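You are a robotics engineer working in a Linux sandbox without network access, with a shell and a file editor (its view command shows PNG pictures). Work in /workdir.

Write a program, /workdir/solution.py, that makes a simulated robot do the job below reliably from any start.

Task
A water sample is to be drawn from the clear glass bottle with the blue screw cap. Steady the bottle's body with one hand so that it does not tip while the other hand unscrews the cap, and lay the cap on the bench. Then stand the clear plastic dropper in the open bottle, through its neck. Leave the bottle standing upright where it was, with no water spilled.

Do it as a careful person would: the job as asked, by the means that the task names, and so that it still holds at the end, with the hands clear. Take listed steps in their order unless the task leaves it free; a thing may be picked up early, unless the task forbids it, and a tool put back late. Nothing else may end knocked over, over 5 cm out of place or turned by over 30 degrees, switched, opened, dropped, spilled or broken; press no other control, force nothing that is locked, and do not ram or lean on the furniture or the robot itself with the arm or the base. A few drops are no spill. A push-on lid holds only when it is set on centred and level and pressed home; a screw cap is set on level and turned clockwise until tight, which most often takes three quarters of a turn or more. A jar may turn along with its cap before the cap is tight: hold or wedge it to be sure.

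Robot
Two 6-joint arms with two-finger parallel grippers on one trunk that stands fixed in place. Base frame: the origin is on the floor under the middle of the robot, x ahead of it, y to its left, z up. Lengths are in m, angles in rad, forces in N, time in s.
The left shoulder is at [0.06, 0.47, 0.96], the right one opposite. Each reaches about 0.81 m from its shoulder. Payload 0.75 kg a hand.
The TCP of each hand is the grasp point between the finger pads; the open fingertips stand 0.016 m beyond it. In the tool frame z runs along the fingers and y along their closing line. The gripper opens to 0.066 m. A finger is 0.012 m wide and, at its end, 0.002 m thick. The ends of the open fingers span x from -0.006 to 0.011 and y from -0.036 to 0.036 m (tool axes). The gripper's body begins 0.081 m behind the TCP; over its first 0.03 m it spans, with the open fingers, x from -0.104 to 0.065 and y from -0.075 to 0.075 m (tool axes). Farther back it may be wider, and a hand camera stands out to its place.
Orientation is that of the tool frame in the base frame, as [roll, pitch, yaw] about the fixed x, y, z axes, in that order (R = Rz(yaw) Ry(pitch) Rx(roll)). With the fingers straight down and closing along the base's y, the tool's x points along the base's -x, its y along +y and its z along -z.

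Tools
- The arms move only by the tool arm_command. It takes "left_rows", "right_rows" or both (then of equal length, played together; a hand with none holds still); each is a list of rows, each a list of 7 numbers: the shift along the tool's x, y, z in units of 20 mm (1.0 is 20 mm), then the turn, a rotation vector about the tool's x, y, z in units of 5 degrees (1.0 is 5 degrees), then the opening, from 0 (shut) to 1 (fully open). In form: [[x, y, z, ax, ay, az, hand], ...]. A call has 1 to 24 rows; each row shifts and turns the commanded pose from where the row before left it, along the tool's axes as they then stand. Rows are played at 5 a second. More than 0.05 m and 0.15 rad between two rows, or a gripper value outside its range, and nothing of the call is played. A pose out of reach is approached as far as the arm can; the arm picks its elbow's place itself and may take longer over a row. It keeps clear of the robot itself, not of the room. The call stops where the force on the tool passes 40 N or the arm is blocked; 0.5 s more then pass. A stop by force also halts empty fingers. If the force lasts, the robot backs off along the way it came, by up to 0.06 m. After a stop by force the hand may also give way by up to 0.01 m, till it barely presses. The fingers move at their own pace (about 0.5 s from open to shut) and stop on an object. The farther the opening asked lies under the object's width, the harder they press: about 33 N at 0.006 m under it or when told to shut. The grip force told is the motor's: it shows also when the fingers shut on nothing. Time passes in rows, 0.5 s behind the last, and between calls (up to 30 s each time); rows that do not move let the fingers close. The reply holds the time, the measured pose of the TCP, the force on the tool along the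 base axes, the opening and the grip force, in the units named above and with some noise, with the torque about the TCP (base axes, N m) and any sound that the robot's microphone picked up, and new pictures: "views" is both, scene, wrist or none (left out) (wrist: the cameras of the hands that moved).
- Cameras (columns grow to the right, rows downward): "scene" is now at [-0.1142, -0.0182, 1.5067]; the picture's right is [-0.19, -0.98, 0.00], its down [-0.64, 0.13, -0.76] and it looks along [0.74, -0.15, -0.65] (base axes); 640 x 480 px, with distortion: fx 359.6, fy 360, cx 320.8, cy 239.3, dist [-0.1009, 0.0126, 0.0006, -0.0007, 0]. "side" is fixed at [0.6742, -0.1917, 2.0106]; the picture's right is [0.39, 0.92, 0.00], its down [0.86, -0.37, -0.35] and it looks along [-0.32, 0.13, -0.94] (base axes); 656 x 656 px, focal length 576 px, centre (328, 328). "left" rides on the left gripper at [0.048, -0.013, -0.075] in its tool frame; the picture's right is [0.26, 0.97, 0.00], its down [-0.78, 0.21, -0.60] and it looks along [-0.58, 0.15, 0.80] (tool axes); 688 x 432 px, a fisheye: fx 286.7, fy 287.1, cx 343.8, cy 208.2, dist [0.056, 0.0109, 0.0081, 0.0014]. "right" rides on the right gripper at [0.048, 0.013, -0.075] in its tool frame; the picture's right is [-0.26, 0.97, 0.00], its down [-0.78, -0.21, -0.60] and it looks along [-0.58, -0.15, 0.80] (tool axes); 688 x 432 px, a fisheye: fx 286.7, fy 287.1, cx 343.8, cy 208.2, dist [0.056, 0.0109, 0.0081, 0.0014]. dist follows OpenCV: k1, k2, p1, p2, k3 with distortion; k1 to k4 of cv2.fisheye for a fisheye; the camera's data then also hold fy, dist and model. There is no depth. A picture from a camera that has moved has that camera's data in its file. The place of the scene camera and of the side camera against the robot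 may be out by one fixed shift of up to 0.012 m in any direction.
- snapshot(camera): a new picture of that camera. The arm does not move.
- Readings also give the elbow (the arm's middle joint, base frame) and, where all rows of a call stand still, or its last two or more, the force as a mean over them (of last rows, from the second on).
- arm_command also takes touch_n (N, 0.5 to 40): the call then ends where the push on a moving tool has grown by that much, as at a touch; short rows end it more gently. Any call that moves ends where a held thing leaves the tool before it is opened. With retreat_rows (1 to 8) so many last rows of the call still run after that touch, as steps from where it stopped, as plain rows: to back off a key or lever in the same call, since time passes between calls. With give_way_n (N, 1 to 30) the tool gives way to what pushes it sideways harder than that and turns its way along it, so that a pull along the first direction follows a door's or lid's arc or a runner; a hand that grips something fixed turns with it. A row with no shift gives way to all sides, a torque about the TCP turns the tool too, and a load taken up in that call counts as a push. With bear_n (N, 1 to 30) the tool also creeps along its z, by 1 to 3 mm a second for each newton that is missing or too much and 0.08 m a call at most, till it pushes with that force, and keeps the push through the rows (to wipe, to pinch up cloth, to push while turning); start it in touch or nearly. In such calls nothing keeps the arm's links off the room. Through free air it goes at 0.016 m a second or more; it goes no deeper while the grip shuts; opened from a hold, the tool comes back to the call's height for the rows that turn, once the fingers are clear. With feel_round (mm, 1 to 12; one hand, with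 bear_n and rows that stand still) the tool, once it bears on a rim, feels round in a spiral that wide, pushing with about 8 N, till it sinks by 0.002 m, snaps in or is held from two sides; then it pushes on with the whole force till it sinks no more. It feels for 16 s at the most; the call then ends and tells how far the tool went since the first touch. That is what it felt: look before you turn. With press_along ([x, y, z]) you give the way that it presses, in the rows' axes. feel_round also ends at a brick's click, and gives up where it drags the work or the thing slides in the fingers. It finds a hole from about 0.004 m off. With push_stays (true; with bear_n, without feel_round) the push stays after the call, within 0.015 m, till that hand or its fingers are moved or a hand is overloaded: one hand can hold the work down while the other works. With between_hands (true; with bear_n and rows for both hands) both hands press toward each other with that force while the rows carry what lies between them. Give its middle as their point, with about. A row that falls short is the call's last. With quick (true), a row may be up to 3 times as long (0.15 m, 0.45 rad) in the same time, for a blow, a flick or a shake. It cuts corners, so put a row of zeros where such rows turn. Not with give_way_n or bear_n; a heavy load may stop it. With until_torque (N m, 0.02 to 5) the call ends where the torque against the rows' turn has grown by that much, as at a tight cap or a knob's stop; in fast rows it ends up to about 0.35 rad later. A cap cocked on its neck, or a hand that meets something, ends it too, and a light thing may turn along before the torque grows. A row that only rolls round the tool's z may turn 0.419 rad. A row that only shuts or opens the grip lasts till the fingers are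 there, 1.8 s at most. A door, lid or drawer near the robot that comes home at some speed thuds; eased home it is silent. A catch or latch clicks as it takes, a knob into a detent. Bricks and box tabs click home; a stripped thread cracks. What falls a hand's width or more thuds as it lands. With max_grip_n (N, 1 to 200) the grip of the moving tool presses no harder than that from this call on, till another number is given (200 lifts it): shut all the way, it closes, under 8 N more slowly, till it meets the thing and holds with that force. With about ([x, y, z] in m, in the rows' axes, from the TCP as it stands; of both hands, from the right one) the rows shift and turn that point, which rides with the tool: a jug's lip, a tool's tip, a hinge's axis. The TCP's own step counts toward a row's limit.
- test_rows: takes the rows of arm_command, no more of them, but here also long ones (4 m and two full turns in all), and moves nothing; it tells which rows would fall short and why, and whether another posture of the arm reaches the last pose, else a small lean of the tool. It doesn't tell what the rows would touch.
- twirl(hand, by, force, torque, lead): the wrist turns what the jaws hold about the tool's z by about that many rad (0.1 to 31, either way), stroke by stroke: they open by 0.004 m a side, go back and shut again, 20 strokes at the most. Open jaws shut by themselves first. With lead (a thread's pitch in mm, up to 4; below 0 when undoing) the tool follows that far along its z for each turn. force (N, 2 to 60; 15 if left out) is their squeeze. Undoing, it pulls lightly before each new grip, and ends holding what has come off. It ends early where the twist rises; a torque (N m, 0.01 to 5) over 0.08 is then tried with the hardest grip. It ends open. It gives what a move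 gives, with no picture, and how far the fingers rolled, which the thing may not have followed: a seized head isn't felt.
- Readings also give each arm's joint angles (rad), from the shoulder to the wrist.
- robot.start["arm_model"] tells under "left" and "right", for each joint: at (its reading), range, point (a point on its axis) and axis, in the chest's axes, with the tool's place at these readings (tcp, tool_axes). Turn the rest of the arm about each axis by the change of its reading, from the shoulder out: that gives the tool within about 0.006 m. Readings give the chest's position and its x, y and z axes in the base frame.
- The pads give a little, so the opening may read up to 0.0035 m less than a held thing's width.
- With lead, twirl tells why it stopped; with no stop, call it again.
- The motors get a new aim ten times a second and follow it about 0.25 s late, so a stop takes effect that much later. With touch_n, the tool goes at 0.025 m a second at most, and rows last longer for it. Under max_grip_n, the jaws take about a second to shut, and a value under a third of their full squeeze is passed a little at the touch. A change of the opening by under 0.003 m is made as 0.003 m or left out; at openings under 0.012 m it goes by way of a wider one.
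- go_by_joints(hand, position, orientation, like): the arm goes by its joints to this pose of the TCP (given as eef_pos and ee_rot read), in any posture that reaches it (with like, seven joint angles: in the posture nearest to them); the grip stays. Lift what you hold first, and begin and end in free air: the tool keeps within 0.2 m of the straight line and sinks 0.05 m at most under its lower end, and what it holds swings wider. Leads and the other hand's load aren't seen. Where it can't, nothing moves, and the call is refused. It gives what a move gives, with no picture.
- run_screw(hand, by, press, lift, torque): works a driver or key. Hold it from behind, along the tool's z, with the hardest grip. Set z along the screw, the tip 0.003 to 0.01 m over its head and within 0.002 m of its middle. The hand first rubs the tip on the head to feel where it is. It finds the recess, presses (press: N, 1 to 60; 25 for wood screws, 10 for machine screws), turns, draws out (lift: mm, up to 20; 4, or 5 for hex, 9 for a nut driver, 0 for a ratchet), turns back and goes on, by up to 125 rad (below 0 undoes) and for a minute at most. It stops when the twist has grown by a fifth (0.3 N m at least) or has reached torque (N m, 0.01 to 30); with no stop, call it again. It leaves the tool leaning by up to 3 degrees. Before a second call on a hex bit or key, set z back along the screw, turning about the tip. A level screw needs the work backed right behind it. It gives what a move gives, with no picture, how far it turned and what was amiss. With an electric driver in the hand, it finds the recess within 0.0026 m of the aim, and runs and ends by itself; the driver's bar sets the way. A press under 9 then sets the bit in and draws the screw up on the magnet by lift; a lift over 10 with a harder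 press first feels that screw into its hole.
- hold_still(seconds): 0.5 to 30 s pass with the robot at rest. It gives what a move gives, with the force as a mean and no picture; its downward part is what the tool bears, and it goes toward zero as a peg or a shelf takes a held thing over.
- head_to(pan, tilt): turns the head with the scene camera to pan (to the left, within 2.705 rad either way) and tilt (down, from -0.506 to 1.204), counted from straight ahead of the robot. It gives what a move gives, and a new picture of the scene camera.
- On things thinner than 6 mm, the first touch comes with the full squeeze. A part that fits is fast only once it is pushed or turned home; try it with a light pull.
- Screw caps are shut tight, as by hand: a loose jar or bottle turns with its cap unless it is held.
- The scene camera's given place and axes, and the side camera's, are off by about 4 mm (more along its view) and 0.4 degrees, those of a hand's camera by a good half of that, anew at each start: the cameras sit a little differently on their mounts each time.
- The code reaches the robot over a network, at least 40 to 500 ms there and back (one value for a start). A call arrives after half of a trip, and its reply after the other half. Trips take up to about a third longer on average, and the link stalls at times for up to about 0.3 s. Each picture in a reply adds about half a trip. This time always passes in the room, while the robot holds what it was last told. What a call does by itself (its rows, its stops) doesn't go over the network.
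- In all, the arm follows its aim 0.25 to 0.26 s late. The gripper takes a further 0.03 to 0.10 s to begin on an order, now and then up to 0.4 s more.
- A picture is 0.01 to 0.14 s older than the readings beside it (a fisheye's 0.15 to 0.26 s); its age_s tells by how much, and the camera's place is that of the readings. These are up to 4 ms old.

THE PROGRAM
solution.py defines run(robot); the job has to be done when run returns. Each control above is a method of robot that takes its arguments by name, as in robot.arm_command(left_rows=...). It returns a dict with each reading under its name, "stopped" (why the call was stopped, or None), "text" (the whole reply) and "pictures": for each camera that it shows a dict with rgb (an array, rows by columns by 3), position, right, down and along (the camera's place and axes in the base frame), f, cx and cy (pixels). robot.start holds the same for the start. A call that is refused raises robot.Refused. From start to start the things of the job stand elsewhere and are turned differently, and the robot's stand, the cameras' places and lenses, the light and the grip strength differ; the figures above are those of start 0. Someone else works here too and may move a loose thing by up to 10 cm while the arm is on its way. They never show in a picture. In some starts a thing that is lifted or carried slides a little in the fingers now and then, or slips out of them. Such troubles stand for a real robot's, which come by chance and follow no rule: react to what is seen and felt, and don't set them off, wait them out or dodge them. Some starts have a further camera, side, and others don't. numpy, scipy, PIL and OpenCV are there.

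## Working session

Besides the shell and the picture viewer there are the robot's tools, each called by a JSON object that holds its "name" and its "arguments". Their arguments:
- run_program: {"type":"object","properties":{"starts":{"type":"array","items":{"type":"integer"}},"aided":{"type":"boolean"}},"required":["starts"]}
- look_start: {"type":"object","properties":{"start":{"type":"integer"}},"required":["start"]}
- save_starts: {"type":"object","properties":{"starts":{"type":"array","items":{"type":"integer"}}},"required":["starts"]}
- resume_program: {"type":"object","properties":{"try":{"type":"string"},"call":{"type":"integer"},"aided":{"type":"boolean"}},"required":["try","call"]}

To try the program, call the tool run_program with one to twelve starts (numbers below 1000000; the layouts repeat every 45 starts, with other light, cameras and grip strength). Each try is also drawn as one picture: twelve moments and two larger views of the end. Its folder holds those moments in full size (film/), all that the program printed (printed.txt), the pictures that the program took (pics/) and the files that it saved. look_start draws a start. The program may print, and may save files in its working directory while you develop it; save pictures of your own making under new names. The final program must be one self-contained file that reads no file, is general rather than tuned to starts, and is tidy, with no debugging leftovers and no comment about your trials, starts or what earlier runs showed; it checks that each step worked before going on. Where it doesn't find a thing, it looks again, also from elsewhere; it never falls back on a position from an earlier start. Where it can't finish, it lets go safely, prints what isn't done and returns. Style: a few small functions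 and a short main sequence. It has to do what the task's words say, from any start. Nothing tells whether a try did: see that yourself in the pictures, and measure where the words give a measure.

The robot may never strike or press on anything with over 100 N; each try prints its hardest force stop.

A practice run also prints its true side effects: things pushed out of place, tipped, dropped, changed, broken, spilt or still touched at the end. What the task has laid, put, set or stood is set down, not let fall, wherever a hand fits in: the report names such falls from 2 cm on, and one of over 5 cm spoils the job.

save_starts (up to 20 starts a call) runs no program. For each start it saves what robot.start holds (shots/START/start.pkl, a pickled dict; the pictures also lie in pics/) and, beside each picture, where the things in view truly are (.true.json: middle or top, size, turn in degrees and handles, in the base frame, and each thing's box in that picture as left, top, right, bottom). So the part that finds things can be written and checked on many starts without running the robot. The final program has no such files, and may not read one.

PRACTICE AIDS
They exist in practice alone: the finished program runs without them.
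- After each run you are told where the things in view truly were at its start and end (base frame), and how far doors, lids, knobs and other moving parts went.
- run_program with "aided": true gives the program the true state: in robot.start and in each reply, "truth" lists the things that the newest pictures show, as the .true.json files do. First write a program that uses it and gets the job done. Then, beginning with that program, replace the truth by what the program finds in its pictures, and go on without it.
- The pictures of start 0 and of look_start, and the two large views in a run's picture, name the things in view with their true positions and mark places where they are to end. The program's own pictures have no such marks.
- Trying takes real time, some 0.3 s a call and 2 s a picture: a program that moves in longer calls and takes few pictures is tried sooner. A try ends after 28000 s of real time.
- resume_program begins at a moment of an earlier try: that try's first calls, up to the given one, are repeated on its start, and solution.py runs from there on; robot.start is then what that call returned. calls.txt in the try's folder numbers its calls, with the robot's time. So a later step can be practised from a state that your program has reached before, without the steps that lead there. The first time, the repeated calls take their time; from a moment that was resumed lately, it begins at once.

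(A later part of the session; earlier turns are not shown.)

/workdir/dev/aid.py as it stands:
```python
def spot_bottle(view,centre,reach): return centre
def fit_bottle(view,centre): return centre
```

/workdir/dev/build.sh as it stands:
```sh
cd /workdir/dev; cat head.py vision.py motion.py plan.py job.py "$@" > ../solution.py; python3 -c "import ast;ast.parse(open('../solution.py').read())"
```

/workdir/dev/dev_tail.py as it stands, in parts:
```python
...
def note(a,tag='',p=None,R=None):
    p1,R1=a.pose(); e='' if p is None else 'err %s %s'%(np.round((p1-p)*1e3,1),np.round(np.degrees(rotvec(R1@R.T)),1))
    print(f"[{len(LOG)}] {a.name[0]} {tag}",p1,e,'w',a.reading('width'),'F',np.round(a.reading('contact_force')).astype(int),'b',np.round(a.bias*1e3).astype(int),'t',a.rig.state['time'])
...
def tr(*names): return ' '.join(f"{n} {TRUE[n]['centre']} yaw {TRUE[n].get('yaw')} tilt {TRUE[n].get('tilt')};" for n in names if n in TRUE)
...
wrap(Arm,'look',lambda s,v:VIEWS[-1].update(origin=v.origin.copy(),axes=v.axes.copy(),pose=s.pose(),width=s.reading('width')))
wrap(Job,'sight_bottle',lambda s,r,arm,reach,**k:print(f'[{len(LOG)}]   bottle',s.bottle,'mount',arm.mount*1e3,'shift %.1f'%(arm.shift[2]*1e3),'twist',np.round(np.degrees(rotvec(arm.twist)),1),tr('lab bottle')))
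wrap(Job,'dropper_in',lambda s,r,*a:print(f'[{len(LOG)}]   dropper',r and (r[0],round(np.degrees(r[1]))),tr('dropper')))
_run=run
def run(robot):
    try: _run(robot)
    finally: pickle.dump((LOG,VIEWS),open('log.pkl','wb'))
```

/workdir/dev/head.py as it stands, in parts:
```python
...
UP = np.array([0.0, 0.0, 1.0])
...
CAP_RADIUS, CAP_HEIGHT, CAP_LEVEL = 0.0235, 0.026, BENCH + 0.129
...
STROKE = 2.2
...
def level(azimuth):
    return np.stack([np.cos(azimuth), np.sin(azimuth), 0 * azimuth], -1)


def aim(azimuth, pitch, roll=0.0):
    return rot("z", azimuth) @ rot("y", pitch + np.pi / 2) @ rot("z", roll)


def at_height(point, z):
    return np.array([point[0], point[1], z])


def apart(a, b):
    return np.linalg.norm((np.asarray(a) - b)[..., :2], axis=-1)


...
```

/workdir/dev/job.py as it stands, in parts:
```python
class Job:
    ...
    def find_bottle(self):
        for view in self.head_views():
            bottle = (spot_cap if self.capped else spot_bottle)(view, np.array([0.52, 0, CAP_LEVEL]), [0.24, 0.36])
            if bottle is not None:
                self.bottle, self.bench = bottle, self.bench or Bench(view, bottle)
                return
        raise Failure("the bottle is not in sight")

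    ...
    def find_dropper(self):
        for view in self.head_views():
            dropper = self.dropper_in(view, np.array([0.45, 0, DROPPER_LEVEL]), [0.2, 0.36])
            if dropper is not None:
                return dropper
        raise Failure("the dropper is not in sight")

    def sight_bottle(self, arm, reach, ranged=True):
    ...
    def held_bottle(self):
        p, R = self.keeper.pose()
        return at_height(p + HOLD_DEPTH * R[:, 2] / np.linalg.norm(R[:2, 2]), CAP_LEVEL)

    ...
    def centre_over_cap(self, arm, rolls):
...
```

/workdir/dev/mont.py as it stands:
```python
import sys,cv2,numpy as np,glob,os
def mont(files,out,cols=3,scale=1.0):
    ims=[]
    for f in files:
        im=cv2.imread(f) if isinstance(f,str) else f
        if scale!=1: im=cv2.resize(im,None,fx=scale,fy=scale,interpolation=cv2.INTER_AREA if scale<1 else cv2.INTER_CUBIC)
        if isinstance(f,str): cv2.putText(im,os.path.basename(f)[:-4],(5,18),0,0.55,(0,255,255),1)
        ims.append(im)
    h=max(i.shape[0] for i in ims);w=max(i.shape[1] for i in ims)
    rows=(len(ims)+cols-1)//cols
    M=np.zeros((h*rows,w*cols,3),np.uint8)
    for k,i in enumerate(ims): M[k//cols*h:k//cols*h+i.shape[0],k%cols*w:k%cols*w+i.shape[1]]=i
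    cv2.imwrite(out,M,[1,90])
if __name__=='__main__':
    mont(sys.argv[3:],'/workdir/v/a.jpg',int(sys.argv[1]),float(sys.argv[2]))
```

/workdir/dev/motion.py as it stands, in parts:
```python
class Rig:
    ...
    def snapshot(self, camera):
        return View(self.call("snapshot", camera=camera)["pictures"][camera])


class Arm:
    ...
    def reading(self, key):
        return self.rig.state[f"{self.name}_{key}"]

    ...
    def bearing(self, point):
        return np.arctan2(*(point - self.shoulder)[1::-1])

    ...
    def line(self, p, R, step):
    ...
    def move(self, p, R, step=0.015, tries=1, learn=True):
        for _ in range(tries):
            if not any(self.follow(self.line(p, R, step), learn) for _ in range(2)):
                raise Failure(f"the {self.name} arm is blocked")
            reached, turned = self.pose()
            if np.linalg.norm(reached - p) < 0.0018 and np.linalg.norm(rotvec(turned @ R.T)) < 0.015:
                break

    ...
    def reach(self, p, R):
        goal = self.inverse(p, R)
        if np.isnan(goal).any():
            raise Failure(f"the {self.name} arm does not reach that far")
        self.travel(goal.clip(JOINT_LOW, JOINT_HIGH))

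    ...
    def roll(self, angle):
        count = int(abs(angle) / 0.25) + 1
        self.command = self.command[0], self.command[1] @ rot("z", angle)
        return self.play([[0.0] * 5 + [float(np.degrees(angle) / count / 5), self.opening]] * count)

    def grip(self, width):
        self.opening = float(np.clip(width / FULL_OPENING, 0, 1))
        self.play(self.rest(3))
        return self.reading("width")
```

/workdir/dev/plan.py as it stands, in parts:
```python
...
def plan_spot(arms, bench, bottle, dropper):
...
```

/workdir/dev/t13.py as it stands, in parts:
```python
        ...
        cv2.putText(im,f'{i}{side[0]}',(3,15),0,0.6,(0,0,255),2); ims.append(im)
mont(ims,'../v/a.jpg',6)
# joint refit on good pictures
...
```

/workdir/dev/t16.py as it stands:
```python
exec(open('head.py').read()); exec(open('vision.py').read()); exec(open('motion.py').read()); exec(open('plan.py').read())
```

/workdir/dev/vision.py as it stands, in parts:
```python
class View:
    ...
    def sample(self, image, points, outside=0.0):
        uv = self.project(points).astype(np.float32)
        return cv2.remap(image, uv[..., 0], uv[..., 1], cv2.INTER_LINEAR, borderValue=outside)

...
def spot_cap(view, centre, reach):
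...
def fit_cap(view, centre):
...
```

View /workdir/v/a.jpg

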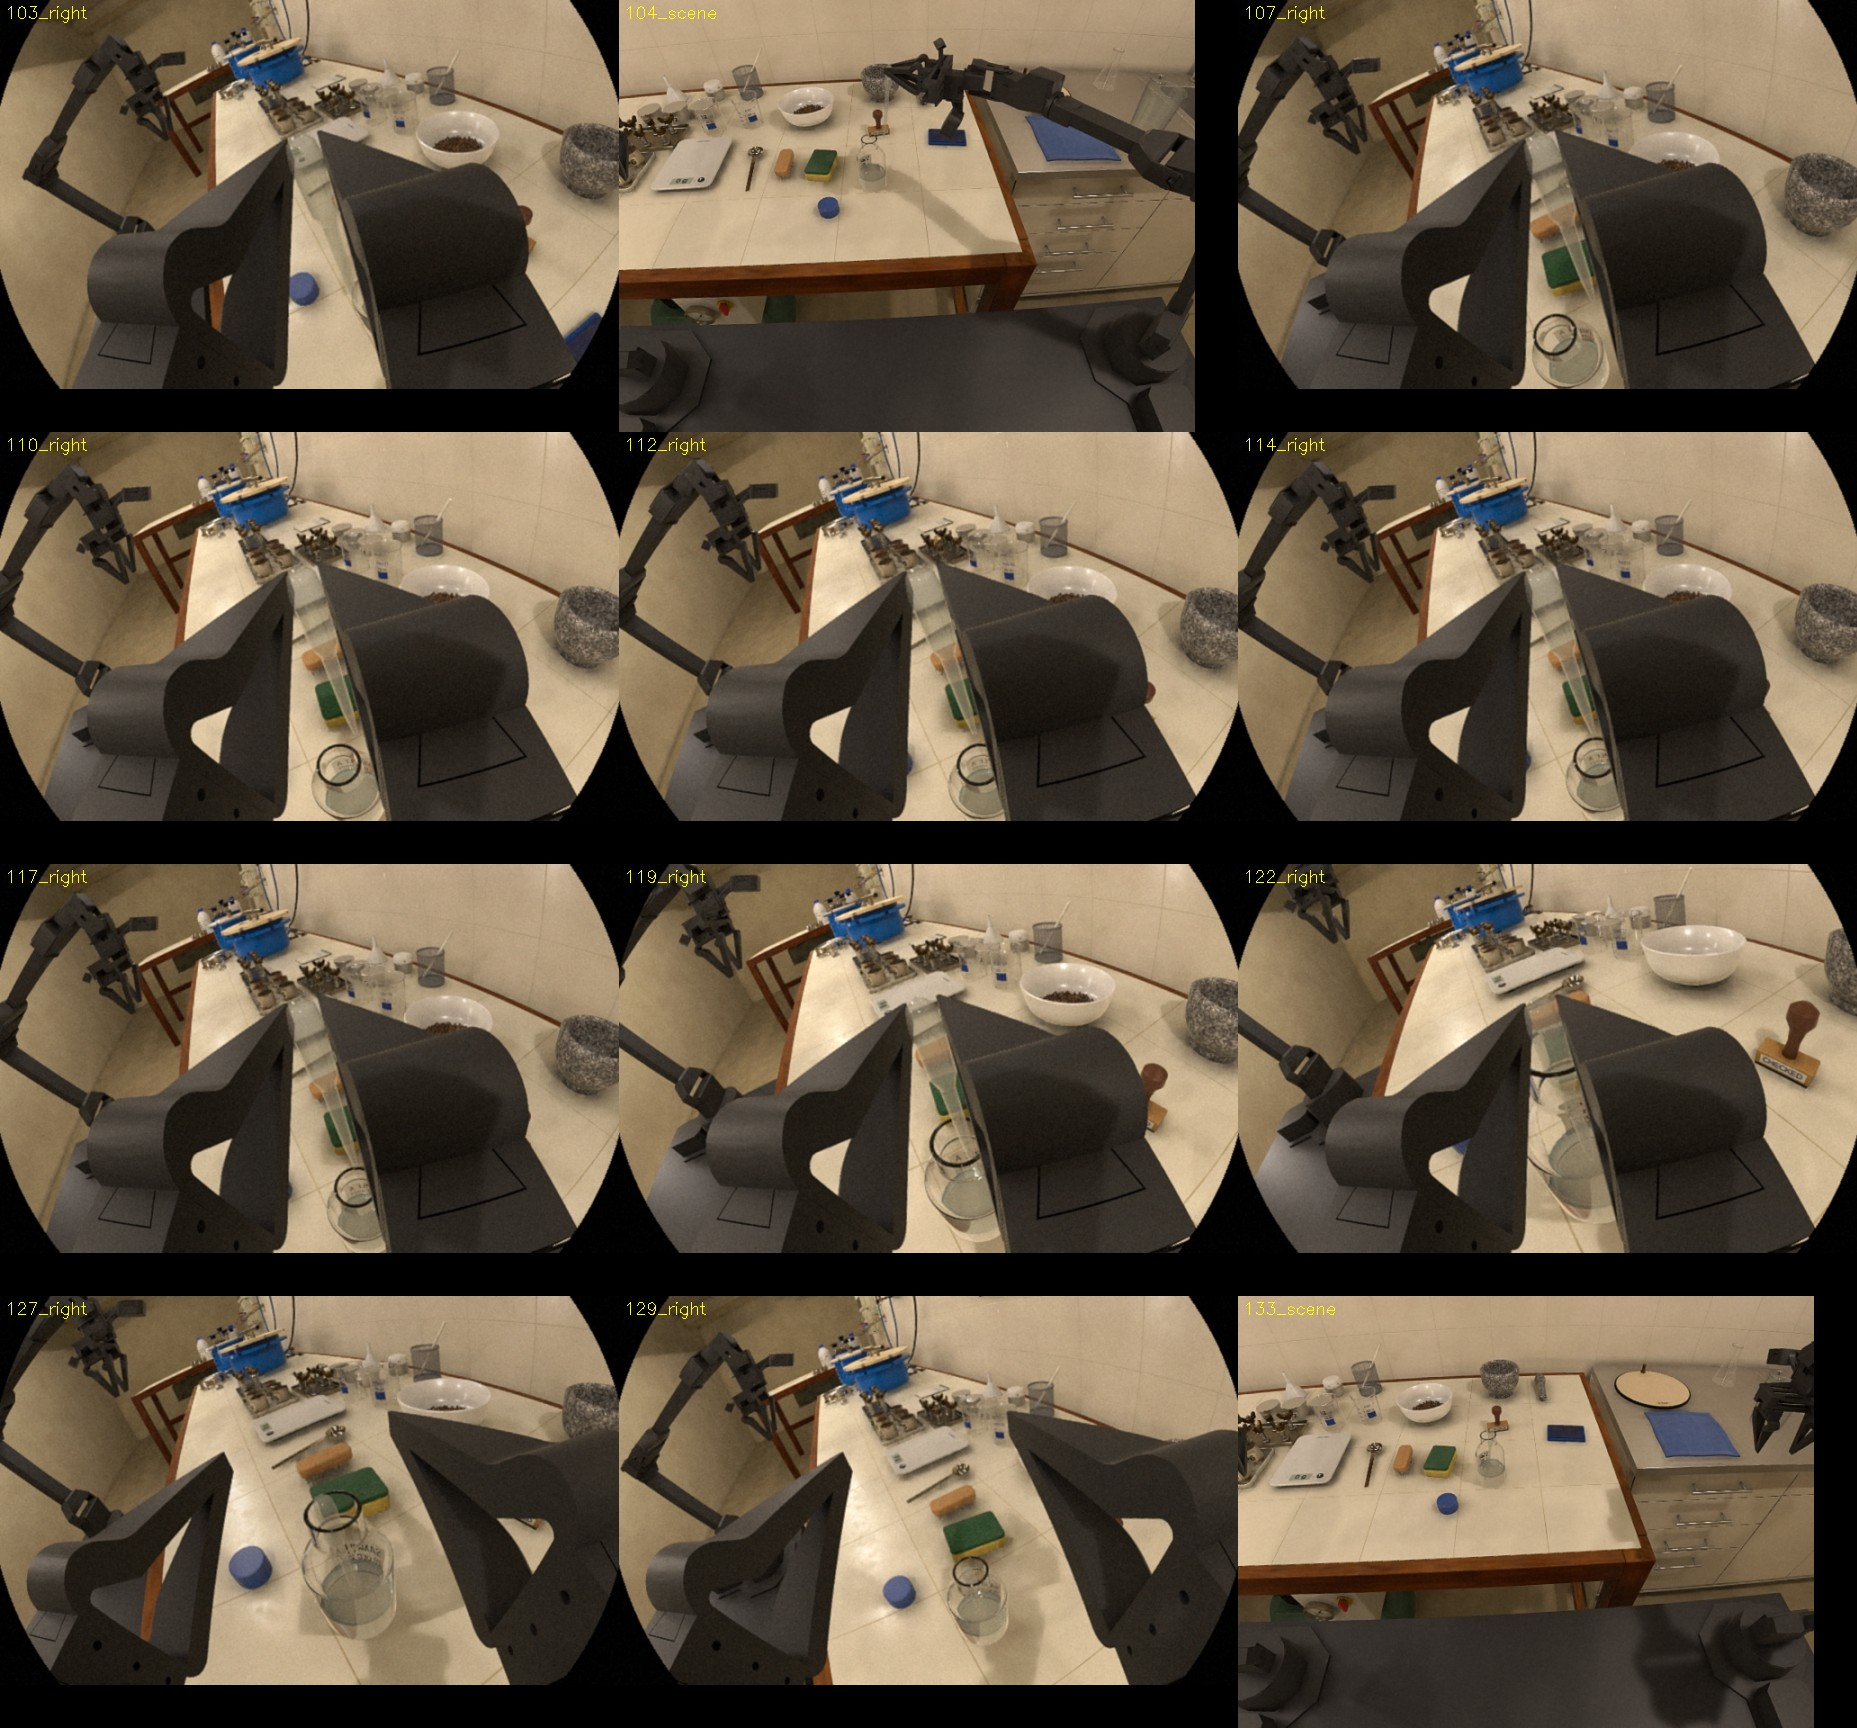

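```bash
cd /workdir/dev; cat > logs.py <<'E'
import pickle,glob,re,numpy as np
def load(run):
    LOG,VIEWS=pickle.load(open(f'/workdir/runs/{run}/log.pkl','rb')); return LOG,VIEWS
def view(w,View):
    v=View(w['pic'])
    if 'origin' in w: v.origin,v.axes=w['origin'].copy(),w['axes'].copy()
    return v
E
cat > t17.py <<'E'
exec(open('head.py').read()); exec(open('vision.py').read())
from logs import *
from mont import mont
ims=[]
for run,ns in (('009_start5',(25,29)),('009_start1',(7,9))):
    LOG,VIEWS=load(run); print([w['n'] for w in VIEWS][:8])
    for w in VIEWS:
        if w['n'] not in ns: continue
        v=view(w,View); g=at_height(w['known']['lab bottle']['centre'],CAP_LEVEL)
        if w['n']==ns[0]: c=fit_cap(v,spot_cap(v,g,0.04)); print(c)
        else: c2=fit_cap(v,spot_cap(v,g,0.04)); c=v.origin+(c2-v.origin)*apart(c,v.origin)/apart(c2,v.origin); print(c2,c)
        d=(c-v.origin)*[1,1,0]; d/=np.linalg.norm(d); s=np.cross(UP,d)
        U,Z=np.meshgrid(np.arange(-45,45,0.2),np.arange(150,-5,-0.2))
        P=c+U[...,None]*1e-3*s+(Z[...,None]*1e-3-0.129)*UP
        im=v.sample(v.rgb,P)[:,:,::-1]; im=np.clip((im-im.mean())*2+140,0,255).astype(np.uint8).copy()
        for z in range(0,150,10): cv2.line(im,(0,(150-z)*5),(25,(150-z)*5),(0,0,255)); cv2.putText(im,str(z),(0,(150-z)*5-2),0,0.4,(0,0,255))
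        prof=np.array([[35,3],[35,83],[34,88],[31,94],[18,112],[18,116]])*1e-3
        for (r0,z0),(r1,z1) in zip(prof[:-1],prof[1:]):
          for t in np.arange(0,1,0.002/np.hypot(r1-r0,z1-z0)):
            r,z=r0+t*(r1-r0),z0+t*(z1-z0); k=(r1-r0)/(z1-z0); zc=v.origin[2]-c[2]+0.129; D=apart(c,v.origin)
            cs=(r-k*(z-zc))/D
            for sg in(1,-1):
                X=c-d*r*cs+sg*s*r*np.sqrt(1-cs*cs)+(z-0.129)*UP
                X=v.origin+(X-v.origin)*D/((X-v.origin)@d)
                cv2.circle(im,(int(round(((X-c)@s*1e3+45)*5)),int(round((150-(X[2]-c[2]+0.129)*1e3)*5))),1,(0,255,0))
        ims.append(im)
mont(ims,'../v/a.jpg',4)
E
python3 t17.py
```

```text
[1, 2, 5, 8, 10, 22, 25, 29]
[ 0.42904684 -0.15504192  1.03826663]
[ 0.4271887  -0.14815267  1.04022646] [ 0.43094731 -0.15379671  1.04369292]
[1, 2, 5, 8, 11, 18, 22, 26]
```

View /workdir/v/a.jpg

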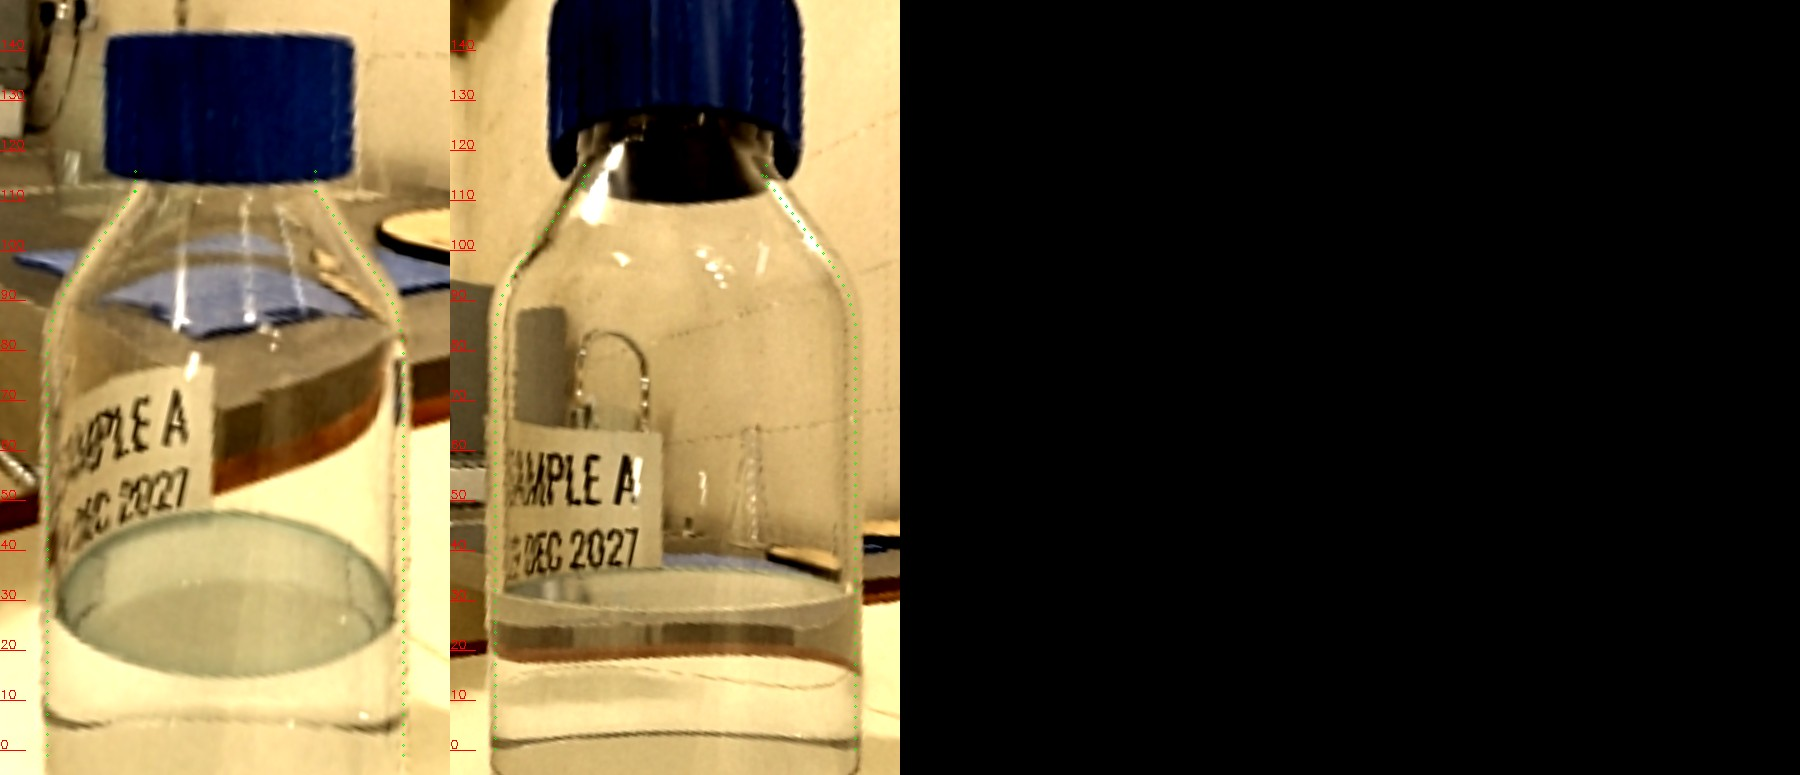

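```bash
cd /workdir/dev; python3 - <<'E'
d=open('dev_tail.py').read()
d=d.replace("import pickle\n","import pickle,builtins,traceback\n_dbg=open('dbg.txt','w')\ndef print(*a,**k): builtins.print(*a,**k,file=_dbg,flush=True)\n")
d=d.replace("    try: _run(robot)\n","    try: (globals().get('experiment') or _run)(robot)\n    except Exception as e: print(traceback.format_exc()); builtins.print('EXC',len(LOG),repr(e))\n")
open('dev_tail.py','w').write(d)
E
cat > x1.py <<'E'
HOLD_LEVEL, HOLD_PITCH, HOLD_DEPTH = 1.012, 0.1, 0.005
def hold_pose(arm, bottle, back=HOLD_DEPTH, z=HOLD_LEVEL, pitch=HOLD_PITCH):
    azimuth = np.arctan2(*(arm.twist @ aim(arm.bearing(bottle), HOLD_PITCH))[1::-1, 2])
    return at_height(bottle - back * level(azimuth), z), aim(azimuth, pitch)
def experiment(robot):
    job = Job(robot); job.find_bottle(); dropper = job.find_dropper()
    spot, carrier, holder, twister = plan_spot(job.arms, job.bench, job.bottle, dropper)
    arm=carrier
    def show(tag):
        job.rig.snapshot('scene'); print(tag,tr('lab bottle','cap')); note(arm,'holder'); print('   finger',arm.reading('finger_force'),'T',arm.reading('wrist_torque'))
    def sight(arm,reach,**k):
        try: job.sight_bottle(arm,reach,**k)
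        except Failure: print('NOT SEEN')
    arm.reach(*hold_pose(arm, job.bottle, 0.17, 1.12, 0.8)); sight(arm, 0.12)
    arm.move(*hold_pose(arm, job.bottle, 0.11, 1.05, 0.55), tries=2); sight(arm, 0.02)
    arm.move(*hold_pose(arm, job.bottle, 0.06, 1.026), tries=2); sight(arm, 0.012, ranged=False)
    arm.move(*hold_pose(arm, job.bottle, z=1.026), step=0.008, tries=2)
    job.keeper=arm
    for z in (1.026,1.02,1.015,1.008):
        arm.move(*hold_pose(arm, job.bottle, z=z), step=0.003, learn=False)
        arm.grip(0); show('z %.3f'%z); 
        if z>1.01: arm.grip(1)
    arm.move(*hold_pose(arm, job.bottle, z=1.02), step=0.003, learn=False); show('lift')
    arm.move(*hold_pose(arm, spot, z=1.02), step=0.006, learn=False); show('carried')
    job.bottle=job.held_bottle()
    arm.move(*hold_pose(arm, job.bottle, z=1.008), step=0.003, learn=False); show('down')
    arm.grip(1); arm.move(*hold_pose(arm, job.bottle, z=1.004), step=0.003, learn=False); arm.grip(0); show('regrip')
    t=twister; middle = -1.2 * t.side
    job.sight_bottle=lambda a,r,f=job.sight_bottle: _try(f,a,r)
    job.centre_over_cap(t, [middle + STROKE / 2, middle - STROKE / 2])
    for stroke in range(2):
        t.grip(0); show('gripped')
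        for k in range(4 if stroke==0 else 1):
            t.roll(-STROKE/(4 if stroke==0 else 1)); note(t,'twister'); print('   Tt',t.reading('wrist_torque')); show('turned')
        t.grip(0.058); t.roll(STROKE); note(t,'twister')
    show('end')
def _try(f,*a):
    try: f(*a)
    except Failure: print('NOT SEEN')
E
sh build.sh aid.py dev_tail.py x1.py
```

```text
(no output)
```

{"name": "run_program", "arguments": {"starts": [3,8,6], "aided": true}}

```text
start 3: the program ran to its end; ended at 85 s after 66 calls; force stops 0; side effects: lab bottle was pushed out of place; lab bottle is still touched; picture: runs/010_start3/film.png
truly, at the start (base frame, m): lab bottle middle [0.442, -0.071, 0.978], turned -7.0 degrees; dropper middle [0.324, -0.253, 0.917], turned 37.0 degrees; bench scale tare button middle [0.534, 0.445, 0.929], slid to -0.0 (shut 0.0, open 0.002); bench scale middle [0.62, 0.5, 0.919], turned -90.0 degrees; soil core middle [0.562, 0.692, 0.939], turned -91.0 degrees; sampling spoon middle [0.586, 0.324, 0.914], turned 5.0 degrees; nail brush middle [0.58, 0.23, 0.927], turned 0.0 degrees; cap middle [0.442, -0.071, 1.039], turned -7.0 degrees
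truly, at the end (base frame, m): lab bottle middle [0.362, -0.086, 0.978], turned -14.0 degrees; dropper middle [0.324, -0.253, 0.917], turned 37.0 degrees; cap middle [0.362, -0.085, 1.041], turned -125.0 degrees; sponge middle [0.57, 0.13, 0.926]; ink pad middle [0.69, -0.22, 0.916], turned -96.0 degrees; rubber stamp middle [0.73, -0.02, 0.948], turned -80.0 degrees; nail brush middle [0.58, 0.23, 0.927], turned 0.0 degrees
truly, parts that move: bench scale tare button slides from 0 (shut) to 2 (open) mm: -0 at the start, -0 to -0 on the way, -0 at the end

start 8: the program ran to its end; ended at 98 s after 68 calls; force stops 0; side effects: lab bottle was pushed out of place; lab bottle is still touched; picture: runs/010_start8/film.png
truly, at the start (base frame, m): lab bottle middle [0.521, 0.074, 0.978], turned 135.0 degrees; dropper middle [0.376, 0.081, 0.917], turned 50.0 degrees; bench scale tare button middle [0.584, 0.495, 0.929], slid to -0.0 (shut 0.0, open 0.002); nail brush middle [0.63, 0.28, 0.927], turned 0.0 degrees; sampling spoon middle [0.636, 0.374, 0.914], turned 5.0 degrees; bench scale middle [0.67, 0.55, 0.919], turned -90.0 degrees
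truly, at the end (base frame, m): lab bottle middle [0.409, -0.125, 0.978], turned 120.0 degrees; dropper middle [0.376, 0.081, 0.917], turned 50.0 degrees; cap middle [0.409, -0.125, 1.041], turned 9.0 degrees; ink pad middle [0.74, -0.17, 0.916], turned -96.0 degrees; sponge middle [0.62, 0.18, 0.926]; rubber stamp middle [0.78, 0.03, 0.948], turned -80.0 degrees
truly, parts that move: bench scale tare button slides from 0 (shut) to 2 (open) mm: -0 at the start, -0 to -0 on the way, -0 at the end

start 6: the program ran to its end; ended at 102 s after 67 calls; force stops 0; side effects: lab bottle was pushed out of place; lab bottle is still touched; picture: runs/010_start6/film.png
truly, at the start (base frame, m): lab bottle middle [0.494, -0.036, 0.978], turned -178.0 degrees; dropper middle [0.373, -0.026, 0.917], turned -66.0 degrees; bench scale tare button middle [0.534, 0.545, 0.929], slid to -0.0 (shut 0.0, open 0.002); nail brush middle [0.58, 0.33, 0.927], turned 0.0 degrees; sampling spoon middle [0.586, 0.424, 0.914], turned 5.0 degrees; bench scale middle [0.62, 0.6, 0.919], turned -90.0 degrees; sponge middle [0.57, 0.23, 0.926]
truly, at the end (base frame, m): lab bottle middle [0.386, 0.103, 0.978], turned -164.0 degrees; dropper middle [0.373, -0.026, 0.917], turned -66.0 degrees; cap middle [0.386, 0.103, 1.041], turned 87.0 degrees; sponge middle [0.57, 0.23, 0.926]; nail brush middle [0.58, 0.33, 0.927], turned 0.0 degrees; rubber stamp middle [0.73, 0.08, 0.948], turned -80.0 degrees; ink pad middle [0.69, -0.12, 0.916], turned -96.0 degrees; sampling spoon middle [0.586, 0.424, 0.914], turned 5.0 degrees
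truly, parts that move: bench scale tare button slides from 0 (shut) to 2 (open) mm: -0 at the start, -0 to -0 on the way, -0 at the end
```

```bash
cd /workdir/runs; grep -v "^ *dq" 010_start3/dbg.txt | cut -c1-170
```

```text
   dropper score 0.59
[2]   dropper (array([ 0.322, -0.256,  0.916]), 39) dropper [0.324, -0.253, 0.917] yaw 37.0 tilt 0;
[3] l travel [0.351 0.068 1.11 ]  w 0.066 F [-8 11 -4] b [  1 -24   5  -9  -6   2] t 6.6
[4]   bottle [ 0.446 -0.082  1.039] mount [-0.043  0.814  0.796] shift -1.7 twist [-1.1  0.4  1. ] lab bottle [0.442, -0.071, 0.978] yaw -7.0 tilt 0;
[5] l mv [0.381 0.009 1.05 ] err [-0.3  1.5 -0.2] [ 0.2  0.2 -0. ] w 0.066 F [0 0 6] b [ -1 -20   3  -1 -13  -7] t 9.0
[6]   bottle [ 0.446 -0.08   1.039] mount [-0.043  0.814  0.796] shift -0.9 twist [-0.7  0.6 -0. ] lab bottle [0.442, -0.071, 0.978] yaw -7.0 tilt 0;
[7] l mv [ 0.412 -0.03   1.026] err [-0.   1.1  0.1] [ 0.1 -0.2  0. ] w 0.066 F [-9 10  2] b [ -2 -18  -1  -2 -10  -9] t 11.2
[8]   bottle [ 0.449 -0.078  1.039] mount [0.887 1.428 0.176] shift -0.9 twist [-0.1  1.1 -1. ] lab bottle [0.442, -0.071, 0.978] yaw -7.0 tilt 0;
[10] l mv [ 0.446 -0.074  1.025] err [-0.  -0.9 -0.7] [ 0.1 -0.1 -0.1] w 0.066 F [ 2 -4 -8] b [  1 -25   1   6  -4 -12] t 15.0
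[11] l mv [ 0.447 -0.072  1.026] err [1.  1.2 0.4] [ 0.  -0.1  0.1] w 0.066 F [  9 -12  -7] b [  1 -25   1   6  -4 -12] t 16.2
[12]   l grip 0.000 -> 0.0417
z 1.026 lab bottle [0.443, -0.07, 0.978] yaw -8.0 tilt 1; cap [0.443, -0.07, 1.039] yaw -8.0 tilt 1;
[13] l holder [ 0.446 -0.072  1.027]  w 0.0417 F [  9 -15   1] b [  1 -25   1   6  -4 -12] t 17.6
   finger 31.3 T [-0.12, -0.16, 0.0]
[14]   l grip 1.000 -> 0.0657
[15] l mv [ 0.446 -0.073  1.022] err [-0.2  0.9  1.8] [ 0.  -0.3 -0.1] w 0.0657 F [ 1 -1  6] b [  1 -25   1   6  -4 -12] t 20.6
[16]   l grip 0.000 -> 0.045
z 1.020 lab bottle [0.442, -0.071, 0.978] yaw -8.0 tilt 0; cap [0.442, -0.071, 1.039] yaw -8.0 tilt 0;
[17] l holder [ 0.445 -0.073  1.022]  w 0.045 F [0 0 5] b [  1 -25   1   6  -4 -12] t 22.0
   finger 30.9 T [0.31, 0.25, 0.01]
[18]   l grip 1.000 -> 0.0659
[19] l mv [ 0.445 -0.074  1.016] err [-0.7 -0.1  1.2] [-0.  -0.  -0.2] w 0.0659 F [-1 -1  5] b [  1 -25   1   6  -4 -12] t 25.7
[20]   l grip 0.000 -> 0.0512
z 1.015 lab bottle [0.442, -0.071, 0.978] yaw -8.0 tilt 0; cap [0.442, -0.071, 1.039] yaw -8.0 tilt 0;
[21] l holder [ 0.446 -0.074  1.016]  w 0.0512 F [0 1 5] b [  1 -25   1   6  -4 -12] t 27.1
   finger 30.7 T [0.23, 0.22, 0.06]
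[22]   l grip 1.000 -> 0.066
[23] l mv [ 0.445 -0.074  1.009] err [-0.9 -0.6  0.7] [ 0.1 -0.2 -0.4] w 0.066 F [ 2 -2  2] b [  1 -25   1   6  -4 -12] t 31.1
[24]   l grip 0.000 -> 0.0595
z 1.008 lab bottle [0.442, -0.071, 0.978] yaw -7.0 tilt 0; cap [0.442, -0.071, 1.039] yaw -7.0 tilt 0;
[25] l holder [ 0.446 -0.074  1.009]  w 0.0595 F [ 2 -2  3] b [  1 -25   1   6  -4 -12] t 32.4
   finger 30.5 T [-0.05, -0.18, -0.05]
[26] l mv [ 0.448 -0.072  1.025] err [1.8 1.2 4.9] [-0.2 -0.1  0.1] w 0.0417 F [ 2 -2 -7] b [  1 -25   1   6  -4 -12] t 34.8
lift lab bottle [0.443, -0.068, 0.978] yaw -8.0 tilt 0; cap [0.444, -0.068, 1.039] yaw -8.0 tilt 0;
[27] l holder [ 0.448 -0.072  1.025]  w 0.0417 F [ 2 -2 -7] b [  1 -25   1   6  -4 -12] t 34.8
   finger 30.8 T [-0.38, -0.33, -0.07]
[28] l mv [ 0.363 -0.092  1.025] err [4.9 3.4 5.2] [-0.3 -1.   0.1] w 0.0417 F [  8 -11  -6] b [  1 -25   1   6  -4 -12] t 39.2
carried lab bottle [0.36, -0.087, 0.978] yaw -16.0 tilt 1; cap [0.359, -0.087, 1.039] yaw -16.0 tilt 1;
[29] l holder [ 0.363 -0.092  1.025]  w 0.0417 F [  8 -11  -6] b [  1 -25   1   6  -4 -12] t 39.2
   finger 31.0 T [-0.05, -0.11, -0.07]
[30] l mv [ 0.363 -0.091  1.025] err [ 0.3  1.  17.3] [-1.6 -0.9  0.2] w 0.0416 F [ 1  1 12] b [  1 -25   1   6  -4 -12] t 41.5
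down lab bottle [0.36, -0.086, 0.978] yaw -16.0 tilt 1; cap [0.359, -0.086, 1.039] yaw -16.0 tilt 1;
[31] l holder [ 0.363 -0.091  1.025]  w 0.0416 F [ 1  1 12] b [  1 -25   1   6  -4 -12] t 41.5
   finger 31.3 T [0.63, 0.33, -0.03]
[32]   l grip 1.000 -> 0.0656
[33] l mv [ 0.362 -0.092  1.007] err [-1.1  0.4  2.8] [-0.3 -0.3 -0.5] w 0.0657 F [ 1 -2  5] b [  1 -25   1   6  -4 -12] t 46.1
[34]   l grip 0.000 -> 0.0608
regrip lab bottle [0.359, -0.087, 0.978] yaw -16.0 tilt 0; cap [0.359, -0.087, 1.039] yaw -16.0 tilt 0;
[35] l holder [ 0.362 -0.092  1.008]  w 0.0608 F [-1  2  4] b [  1 -25   1   6  -4 -12] t 47.5
   finger 29.7 T [-0.37, -0.18, 0.02]
[36] r travel [ 0.32  -0.15   1.121]  w 0.066 F [-11 -15 -10] b [ -5  -6 -21   6   8  -6] t 51.4
[37]   bottle [ 0.362 -0.078  1.039] mount [-2.186 -0.141  2.049] shift 5.1 twist [ 2.3  0.5 -0. ] lab bottle [0.359, -0.087, 0.978] yaw -16.0 tilt 0;
[39] r mv [ 0.361 -0.078  1.083] err [-0.5 -0.2 -1.9] [-0.1  0.3 -0.2] w 0.066 F [21 26 14] b [ -1 -31  13   6  -8  -1] t 54.4
[40]   bottle [ 0.359 -0.079  1.039] mount [-2.234 -0.034  2.953] shift 4.1 twist [2.5 0.6 0.3] lab bottle [0.359, -0.087, 0.978] yaw -16.0 tilt 0;
[43] r mv [ 0.361 -0.079  1.086] err [1.4 0.8 0.8] [ 0.6 -0.5 -0.3] w 0.066 F [-10 -12  -5] b [ -5 -12  -5   9   1  -1] t 63.1
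[44]   bottle [ 0.359 -0.08   1.039] mount [-2.234 -0.034  2.953] shift 2.8 twist [2.2 0.5 0. ] lab bottle [0.359, -0.088, 0.978] yaw -16.0 tilt 0;
[47] r mv [ 0.359 -0.078  1.046] err [-0.1  1.3  0.3] [ 0.3 -0.   0.2] w 0.066 F [ 1  1 -5] b [ -4 -18  -5   8  -4   1] t 67.2
[48]   r grip 0.000 -> 0.0452
gripped lab bottle [0.359, -0.088, 0.978] yaw -16.0 tilt 0; cap [0.359, -0.088, 1.039] yaw -16.0 tilt 0;
[49] l holder [ 0.362 -0.092  1.008]  w 0.0606 F [1 0 5] b [  1 -25   1   6  -4 -12] t 68.5
   finger 28.7 T [0.18, 0.06, -0.01]
[50] r twister [ 0.358 -0.078  1.047]  w 0.0452 F [-4 -5 -7] b [ -4 -18  -5   8  -4   1] t 69.8
   Tt [0.15, -0.06, -0.09]
turned lab bottle [0.36, -0.087, 0.978] yaw -15.0 tilt 0; cap [0.36, -0.087, 1.039] yaw 15.0 tilt 0;
[51] l holder [ 0.363 -0.091  1.008]  w 0.0603 F [0 1 4] b [  1 -25   1   6  -4 -12] t 69.8
   finger 28.4 T [0.07, -0.03, -0.01]
[52] r twister [ 0.359 -0.079  1.048]  w 0.0452 F [-5 -8 -8] b [ -4 -18  -5   8  -4   1] t 71.1
   Tt [0.01, 0.02, -0.1]
turned lab bottle [0.361, -0.086, 0.978] yaw -15.0 tilt 0; cap [0.361, -0.086, 1.039] yaw 47.0 tilt 0;
[53] l holder [ 0.364 -0.091  1.009]  w 0.0602 F [0 1 6] b [  1 -25   1   6  -4 -12] t 71.1
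   finger 28.3 T [0.05, -0.07, 0.0]
[54] r twister [ 0.36  -0.08   1.048]  w 0.0452 F [ -6 -10 -10] b [ -4 -18  -5   8  -4   1] t 72.4
   Tt [0.23, -0.03, -0.04]
turned lab bottle [0.362, -0.086, 0.978] yaw -15.0 tilt 0; cap [0.362, -0.085, 1.04] yaw 78.0 tilt 0;
[55] l holder [ 0.365 -0.09   1.008]  w 0.0602 F [1 2 5] b [  1 -25   1   6  -4 -12] t 72.4
   finger 27.7 T [0.13, -0.07, 0.03]
[56] r twister [ 0.361 -0.08   1.048]  w 0.0452 F [ 4  3 -1] b [ -4 -18  -5   8  -4   1] t 73.7
   Tt [0.09, 0.46, -0.1]
turned lab bottle [0.362, -0.085, 0.978] yaw -14.0 tilt 0; cap [0.362, -0.085, 1.04] yaw 109.0 tilt 0;
[57] l holder [ 0.366 -0.09   1.009]  w 0.0601 F [0 2 6] b [  1 -25   1   6  -4 -12] t 73.7
   finger 27.5 T [0.26, 0.04, 0.1]
[58]   r grip 0.058 -> 0.0582
[59] r twister [ 0.36  -0.077  1.05 ]  w 0.0582 F [ 1  1 -6] b [ -4 -18  -5   8  -4   1] t 77.6
[60]   r grip 0.000 -> 0.0446
gripped lab bottle [0.36, -0.087, 0.978] yaw -15.0 tilt 0; cap [0.36, -0.087, 1.04] yaw 109.0 tilt 0;
[61] l holder [ 0.364 -0.091  1.009]  w 0.0596 F [-1  0  6] b [  1 -25   1   6  -4 -12] t 78.9
   finger 25.6 T [0.01, -0.06, 0.0]
[62] r twister [ 0.36  -0.08   1.052]  w 0.0446 F [3 0 0] b [ -4 -18  -5   8  -4   1] t 81.4
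   Tt [0.2, 0.72, -0.1]
turned lab bottle [0.362, -0.085, 0.978] yaw -14.0 tilt 0; cap [0.362, -0.085, 1.042] yaw -125.0 tilt 1;
[63] l holder [ 0.366 -0.09   1.009]  w 0.0594 F [-1  3  6] b [  1 -25   1   6  -4 -12] t 81.4
   finger 25.6 T [0.27, 0.18, 0.18]
[64]   r grip 0.058 -> 0.0576
[65] r twister [ 0.36  -0.077  1.055]  w 0.0576 F [7 7 2] b [ -4 -18  -5   8  -4   1] t 85.3
end lab bottle [0.362, -0.086, 0.978] yaw -14.0 tilt 0; cap [0.362, -0.085, 1.041] yaw -125.0 tilt 0;
[66] l holder [ 0.365 -0.09   1.009]  w 0.0594 F [ 2 -1  5] b [  1 -25   1   6  -4 -12] t 85.3
   finger 25.0 T [-0.05, 0.0, -0.01]
```

```bash
cd /workdir/runs; for s in 8 6; do grep -v "^ *dq\|Tt\|twister\| mv\|finger" 010_start$s/dbg.txt | cut -c1-150 | sed -e 's/lab bottle/B/' -e 's/ b \[.*//' | awk 'NR<6 || /^z 1.008/{f=1} /^z 1.026/{f=0} f' ; done
```

```text
   dropper score 0.55
[2]   dropper (array([0.382, 0.084, 0.916]), 51) dropper [0.376, 0.081, 0.917] yaw 50.0 tilt 0;
[3] l travel [0.402 0.186 1.112]  w 0.0659 F [-1  1  5]
[4]   bottle [0.529 0.067 1.039] mount [-1.851  0.064 -0.046] shift 6.9 twist [0.7 0.9 0.2] B [0.521, 0.074, 0.978] yaw 135.0 tilt 0;
[7]   bottle [0.523 0.068 1.039] mount [-1.851  0.064 -0.046] shift 0.0 twist [0.3 0.9 0.3] B [0.521, 0.074, 0.978] yaw 135.0 tilt 0;
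[10]   bottle [0.524 0.069 1.039] mount [-1.069 -0.1   -0.836] shift 0.0 twist [-0.   0.5  0.8] B [0.521, 0.074, 0.978] yaw 135.0 tilt 0;
[14]   l grip 0.000 -> 0.0445
z 1.008 B [0.522, 0.074, 0.978] yaw 136.0 tilt 0; cap [0.522, 0.075, 1.039] yaw 136.0 tilt 0;
[27] l holder [0.52  0.073 1.012]  w 0.062 F [-2 -2  4]
lift B [0.52, 0.073, 0.978] yaw 137.0 tilt 0; cap [0.521, 0.073, 1.039] yaw 137.0 tilt 0;
[29] l holder [0.519 0.071 1.02 ]  w 0.0538 F [ 3  0 -7]
carried B [0.407, -0.127, 0.979] yaw 120.0 tilt 2; cap [0.406, -0.13, 1.04] yaw 119.0 tilt 2;
[32] l holder [ 0.405 -0.132  1.029]  w 0.0449 F [-8 19  5]
down B [0.408, -0.127, 0.979] yaw 120.0 tilt 1; cap [0.408, -0.128, 1.039] yaw 120.0 tilt 1;
[34] l holder [ 0.407 -0.131  1.029]  w 0.0441 F [ 3 -3 14]
[35]   l grip 1.000 -> 0.0659
[37]   l grip 0.000 -> 0.0655
regrip B [0.407, -0.126, 0.978] yaw 120.0 tilt 0; cap [0.407, -0.126, 1.039] yaw 120.0 tilt 0;
[38] l holder [ 0.406 -0.131  1.003]  w 0.0655 F [ 2 -2  4]
[39] r travel [ 0.356 -0.181  1.124]  w 0.0659 F [-12 -13 -12]
[40]   bottle [ 0.403 -0.113  1.039] mount [-0.153  1.848  0.604] shift 4.9 twist [2.2 2.  3.7] B [0.407, -0.125, 0.978] yaw 120.0 tilt 0;
[43]   bottle [ 0.398 -0.117  1.039] mount [-0.153  1.848  0.604] shift 1.7 twist [1.8 2.6 3.8] B [0.407, -0.125, 0.978] yaw 120.0 tilt 0;
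NOT SEEN
[50]   r grip 0.000 -> 0.0456
gripped B [0.407, -0.125, 0.978] yaw 120.0 tilt 0; cap [0.407, -0.125, 1.039] yaw 120.0 tilt 0;
[51] l holder [ 0.407 -0.13   1.003]  w 0.0655 F [-2  5  4]
turned B [0.407, -0.125, 0.978] yaw 120.0 tilt 0; cap [0.408, -0.125, 1.039] yaw 150.0 tilt 0;
[53] l holder [ 0.407 -0.13   1.003]  w 0.0655 F [-2  5  4]
turned B [0.408, -0.125, 0.978] yaw 120.0 tilt 0; cap [0.408, -0.125, 1.039] yaw -179.0 tilt 0;
[55] l holder [ 0.408 -0.13   1.003]  w 0.0655 F [-2  4  5]
turned B [0.409, -0.124, 0.978] yaw 120.0 tilt 0; cap [0.409, -0.124, 1.04] yaw -147.0 tilt 0;
[57] l holder [ 0.409 -0.13   1.003]  w 0.0655 F [-2  4  4]
turned B [0.409, -0.124, 0.978] yaw 120.0 tilt 0; cap [0.409, -0.124, 1.04] yaw -116.0 tilt 0;
[59] l holder [ 0.409 -0.129  1.003]  w 0.0655 F [1 3 5]
[60]   r grip 0.058 -> 0.0585
[62]   r grip 0.000 -> 0.046
gripped B [0.409, -0.124, 0.978] yaw 120.0 tilt 0; cap [0.409, -0.124, 1.04] yaw -117.0 tilt 0;
[63] l holder [ 0.409 -0.13   1.003]  w 0.0655 F [1 1 5]
turned B [0.409, -0.124, 0.978] yaw 120.0 tilt 0; cap [0.409, -0.124, 1.041] yaw 9.0 tilt 0;
[65] l holder [ 0.409 -0.13   1.003]  w 0.0655 F [0 3 5]
[66]   r grip 0.058 -> 0.0577
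end B [0.409, -0.125, 0.978] yaw 120.0 tilt 0; cap [0.409, -0.125, 1.041] yaw 9.0 tilt 0;
[68] l holder [ 0.408 -0.13   1.003]  w 0.0655 F [1 1 5]
   dropper score 0.53
[2]   dropper (array([ 0.388, -0.03 ,  0.916]), 291) dropper [0.373, -0.026, 0.917] yaw -66.0 tilt 0;
[3] r travel [ 0.391 -0.157  1.112]  w 0.066 F [2 1 8]
[4]   bottle [ 0.498 -0.026  1.039] mount [-0.53   0.075  0.304] shift 4.4 twist [-1.5  0.4  1.2] B [0.494, -0.036, 0.978] yaw -178.0 tilt 0;
[7]   bottle [ 0.497 -0.027  1.039] mount [-0.53   0.075  0.304] shift -1.3 twist [-1.5 -0.2  1.1] B [0.494, -0.036, 0.978] yaw -178.0 tilt 0
[10]   bottle [ 0.495 -0.025  1.039] mount [-0.53   0.075  0.304] shift -1.3 twist [-2.9 -0.5  0.3] B [0.494, -0.036, 0.978] yaw -178.0 tilt 
[14]   r grip 0.000 -> 0.0416
z 1.008 B [0.493, -0.036, 0.978] yaw -179.0 tilt 0; cap [0.493, -0.036, 1.039] yaw -179.0 tilt 0;
[27] r holder [ 0.492 -0.029  1.01 ]  w 0.058 F [ 0 -1  3]
lift B [0.492, -0.036, 0.978] yaw -179.0 tilt 0; cap [0.492, -0.036, 1.039] yaw -179.0 tilt 0;
[29] r holder [ 0.492 -0.029  1.024]  w 0.0432 F [ 2 -2 -7]
carried B [0.386, 0.103, 0.978] yaw -164.0 tilt 0; cap [0.386, 0.103, 1.039] yaw -164.0 tilt 0;
[32] r holder [0.383 0.112 1.023]  w 0.0416 F [ -6 -18   4]
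down B [0.386, 0.103, 0.978] yaw -164.0 tilt 0; cap [0.386, 0.103, 1.039] yaw -164.0 tilt 0;
[34] r holder [0.383 0.112 1.023]  w 0.0416 F [-2  0 12]
[35]   r grip 1.000 -> 0.0656
[37]   r grip 0.000 -> 0.0644
regrip B [0.386, 0.103, 0.978] yaw -164.0 tilt 0; cap [0.386, 0.103, 1.039] yaw -164.0 tilt 0;
[38] r holder [0.383 0.112 1.001]  w 0.0644 F [0 0 5]
[39] l travel [0.341 0.165 1.124]  w 0.066 F [-11  12 -12]
[40]   bottle [0.379 0.085 1.039] mount [ 1.575 -1.182  1.702] shift 3.0 twist [-4.4  3.5 -1. ] B [0.386, 0.103, 0.978] yaw -164.0 tilt 0;
[44]   bottle [0.377 0.086 1.039] mount [ 1.575 -1.182  1.702] shift 3.8 twist [-3.8  3.4 -1.5] B [0.386, 0.103, 0.978] yaw -164.0 tilt 0;
[47]   bottle [0.375 0.086 1.039] mount [ 1.575 -1.182  1.702] shift 3.3 twist [-4.   3.8 -1.3] B [0.386, 0.103, 0.978] yaw -164.0 tilt 0;
[49]   l grip 0.000 -> 0.0456
gripped B [0.386, 0.103, 0.978] yaw -164.0 tilt 0; cap [0.386, 0.103, 1.039] yaw -164.0 tilt 0;
[50] r holder [0.382 0.112 1.001]  w 0.0644 F [-1 -1  4]
turned B [0.386, 0.103, 0.978] yaw -164.0 tilt 0; cap [0.386, 0.103, 1.039] yaw -132.0 tilt 0;
[52] r holder [0.382 0.112 1.001]  w 0.0644 F [ 0 -1  5]
turned B [0.386, 0.103, 0.978] yaw -164.0 tilt 0; cap [0.386, 0.103, 1.039] yaw -101.0 tilt 0;
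[54] r holder [0.383 0.112 1.001]  w 0.0644 F [-1 -1  5]
turned B [0.386, 0.103, 0.978] yaw -164.0 tilt 0; cap [0.386, 0.103, 1.04] yaw -70.0 tilt 0;
[56] r holder [0.383 0.112 1.001]  w 0.0644 F [-1  0  4]
turned B [0.386, 0.103, 0.978] yaw -164.0 tilt 0; cap [0.386, 0.103, 1.04] yaw -38.0 tilt 0;
[58] r holder [0.383 0.112 1.001]  w 0.0644 F [ 0 -2  5]
[59]   l grip 0.058 -> 0.0576
[61]   l grip 0.000 -> 0.0456
gripped B [0.386, 0.103, 0.978] yaw -164.0 tilt 0; cap [0.386, 0.103, 1.04] yaw -38.0 tilt 0;
[62] r holder [0.383 0.112 1.001]  w 0.0644 F [-1 -1  5]
turned B [0.386, 0.104, 0.978] yaw -164.0 tilt 0; cap [0.385, 0.104, 1.042] yaw 87.0 tilt 0;
[64] r holder [0.382 0.113 1.001]  w 0.0644 F [-2 -1  5]
[65]   l grip 0.058 -> 0.0576
end B [0.386, 0.103, 0.978] yaw -164.0 tilt 0; cap [0.386, 0.103, 1.041] yaw 87.0 tilt 0;
[67] r holder [0.383 0.112 1.001]  w 0.0644 F [-1  1  5]
```

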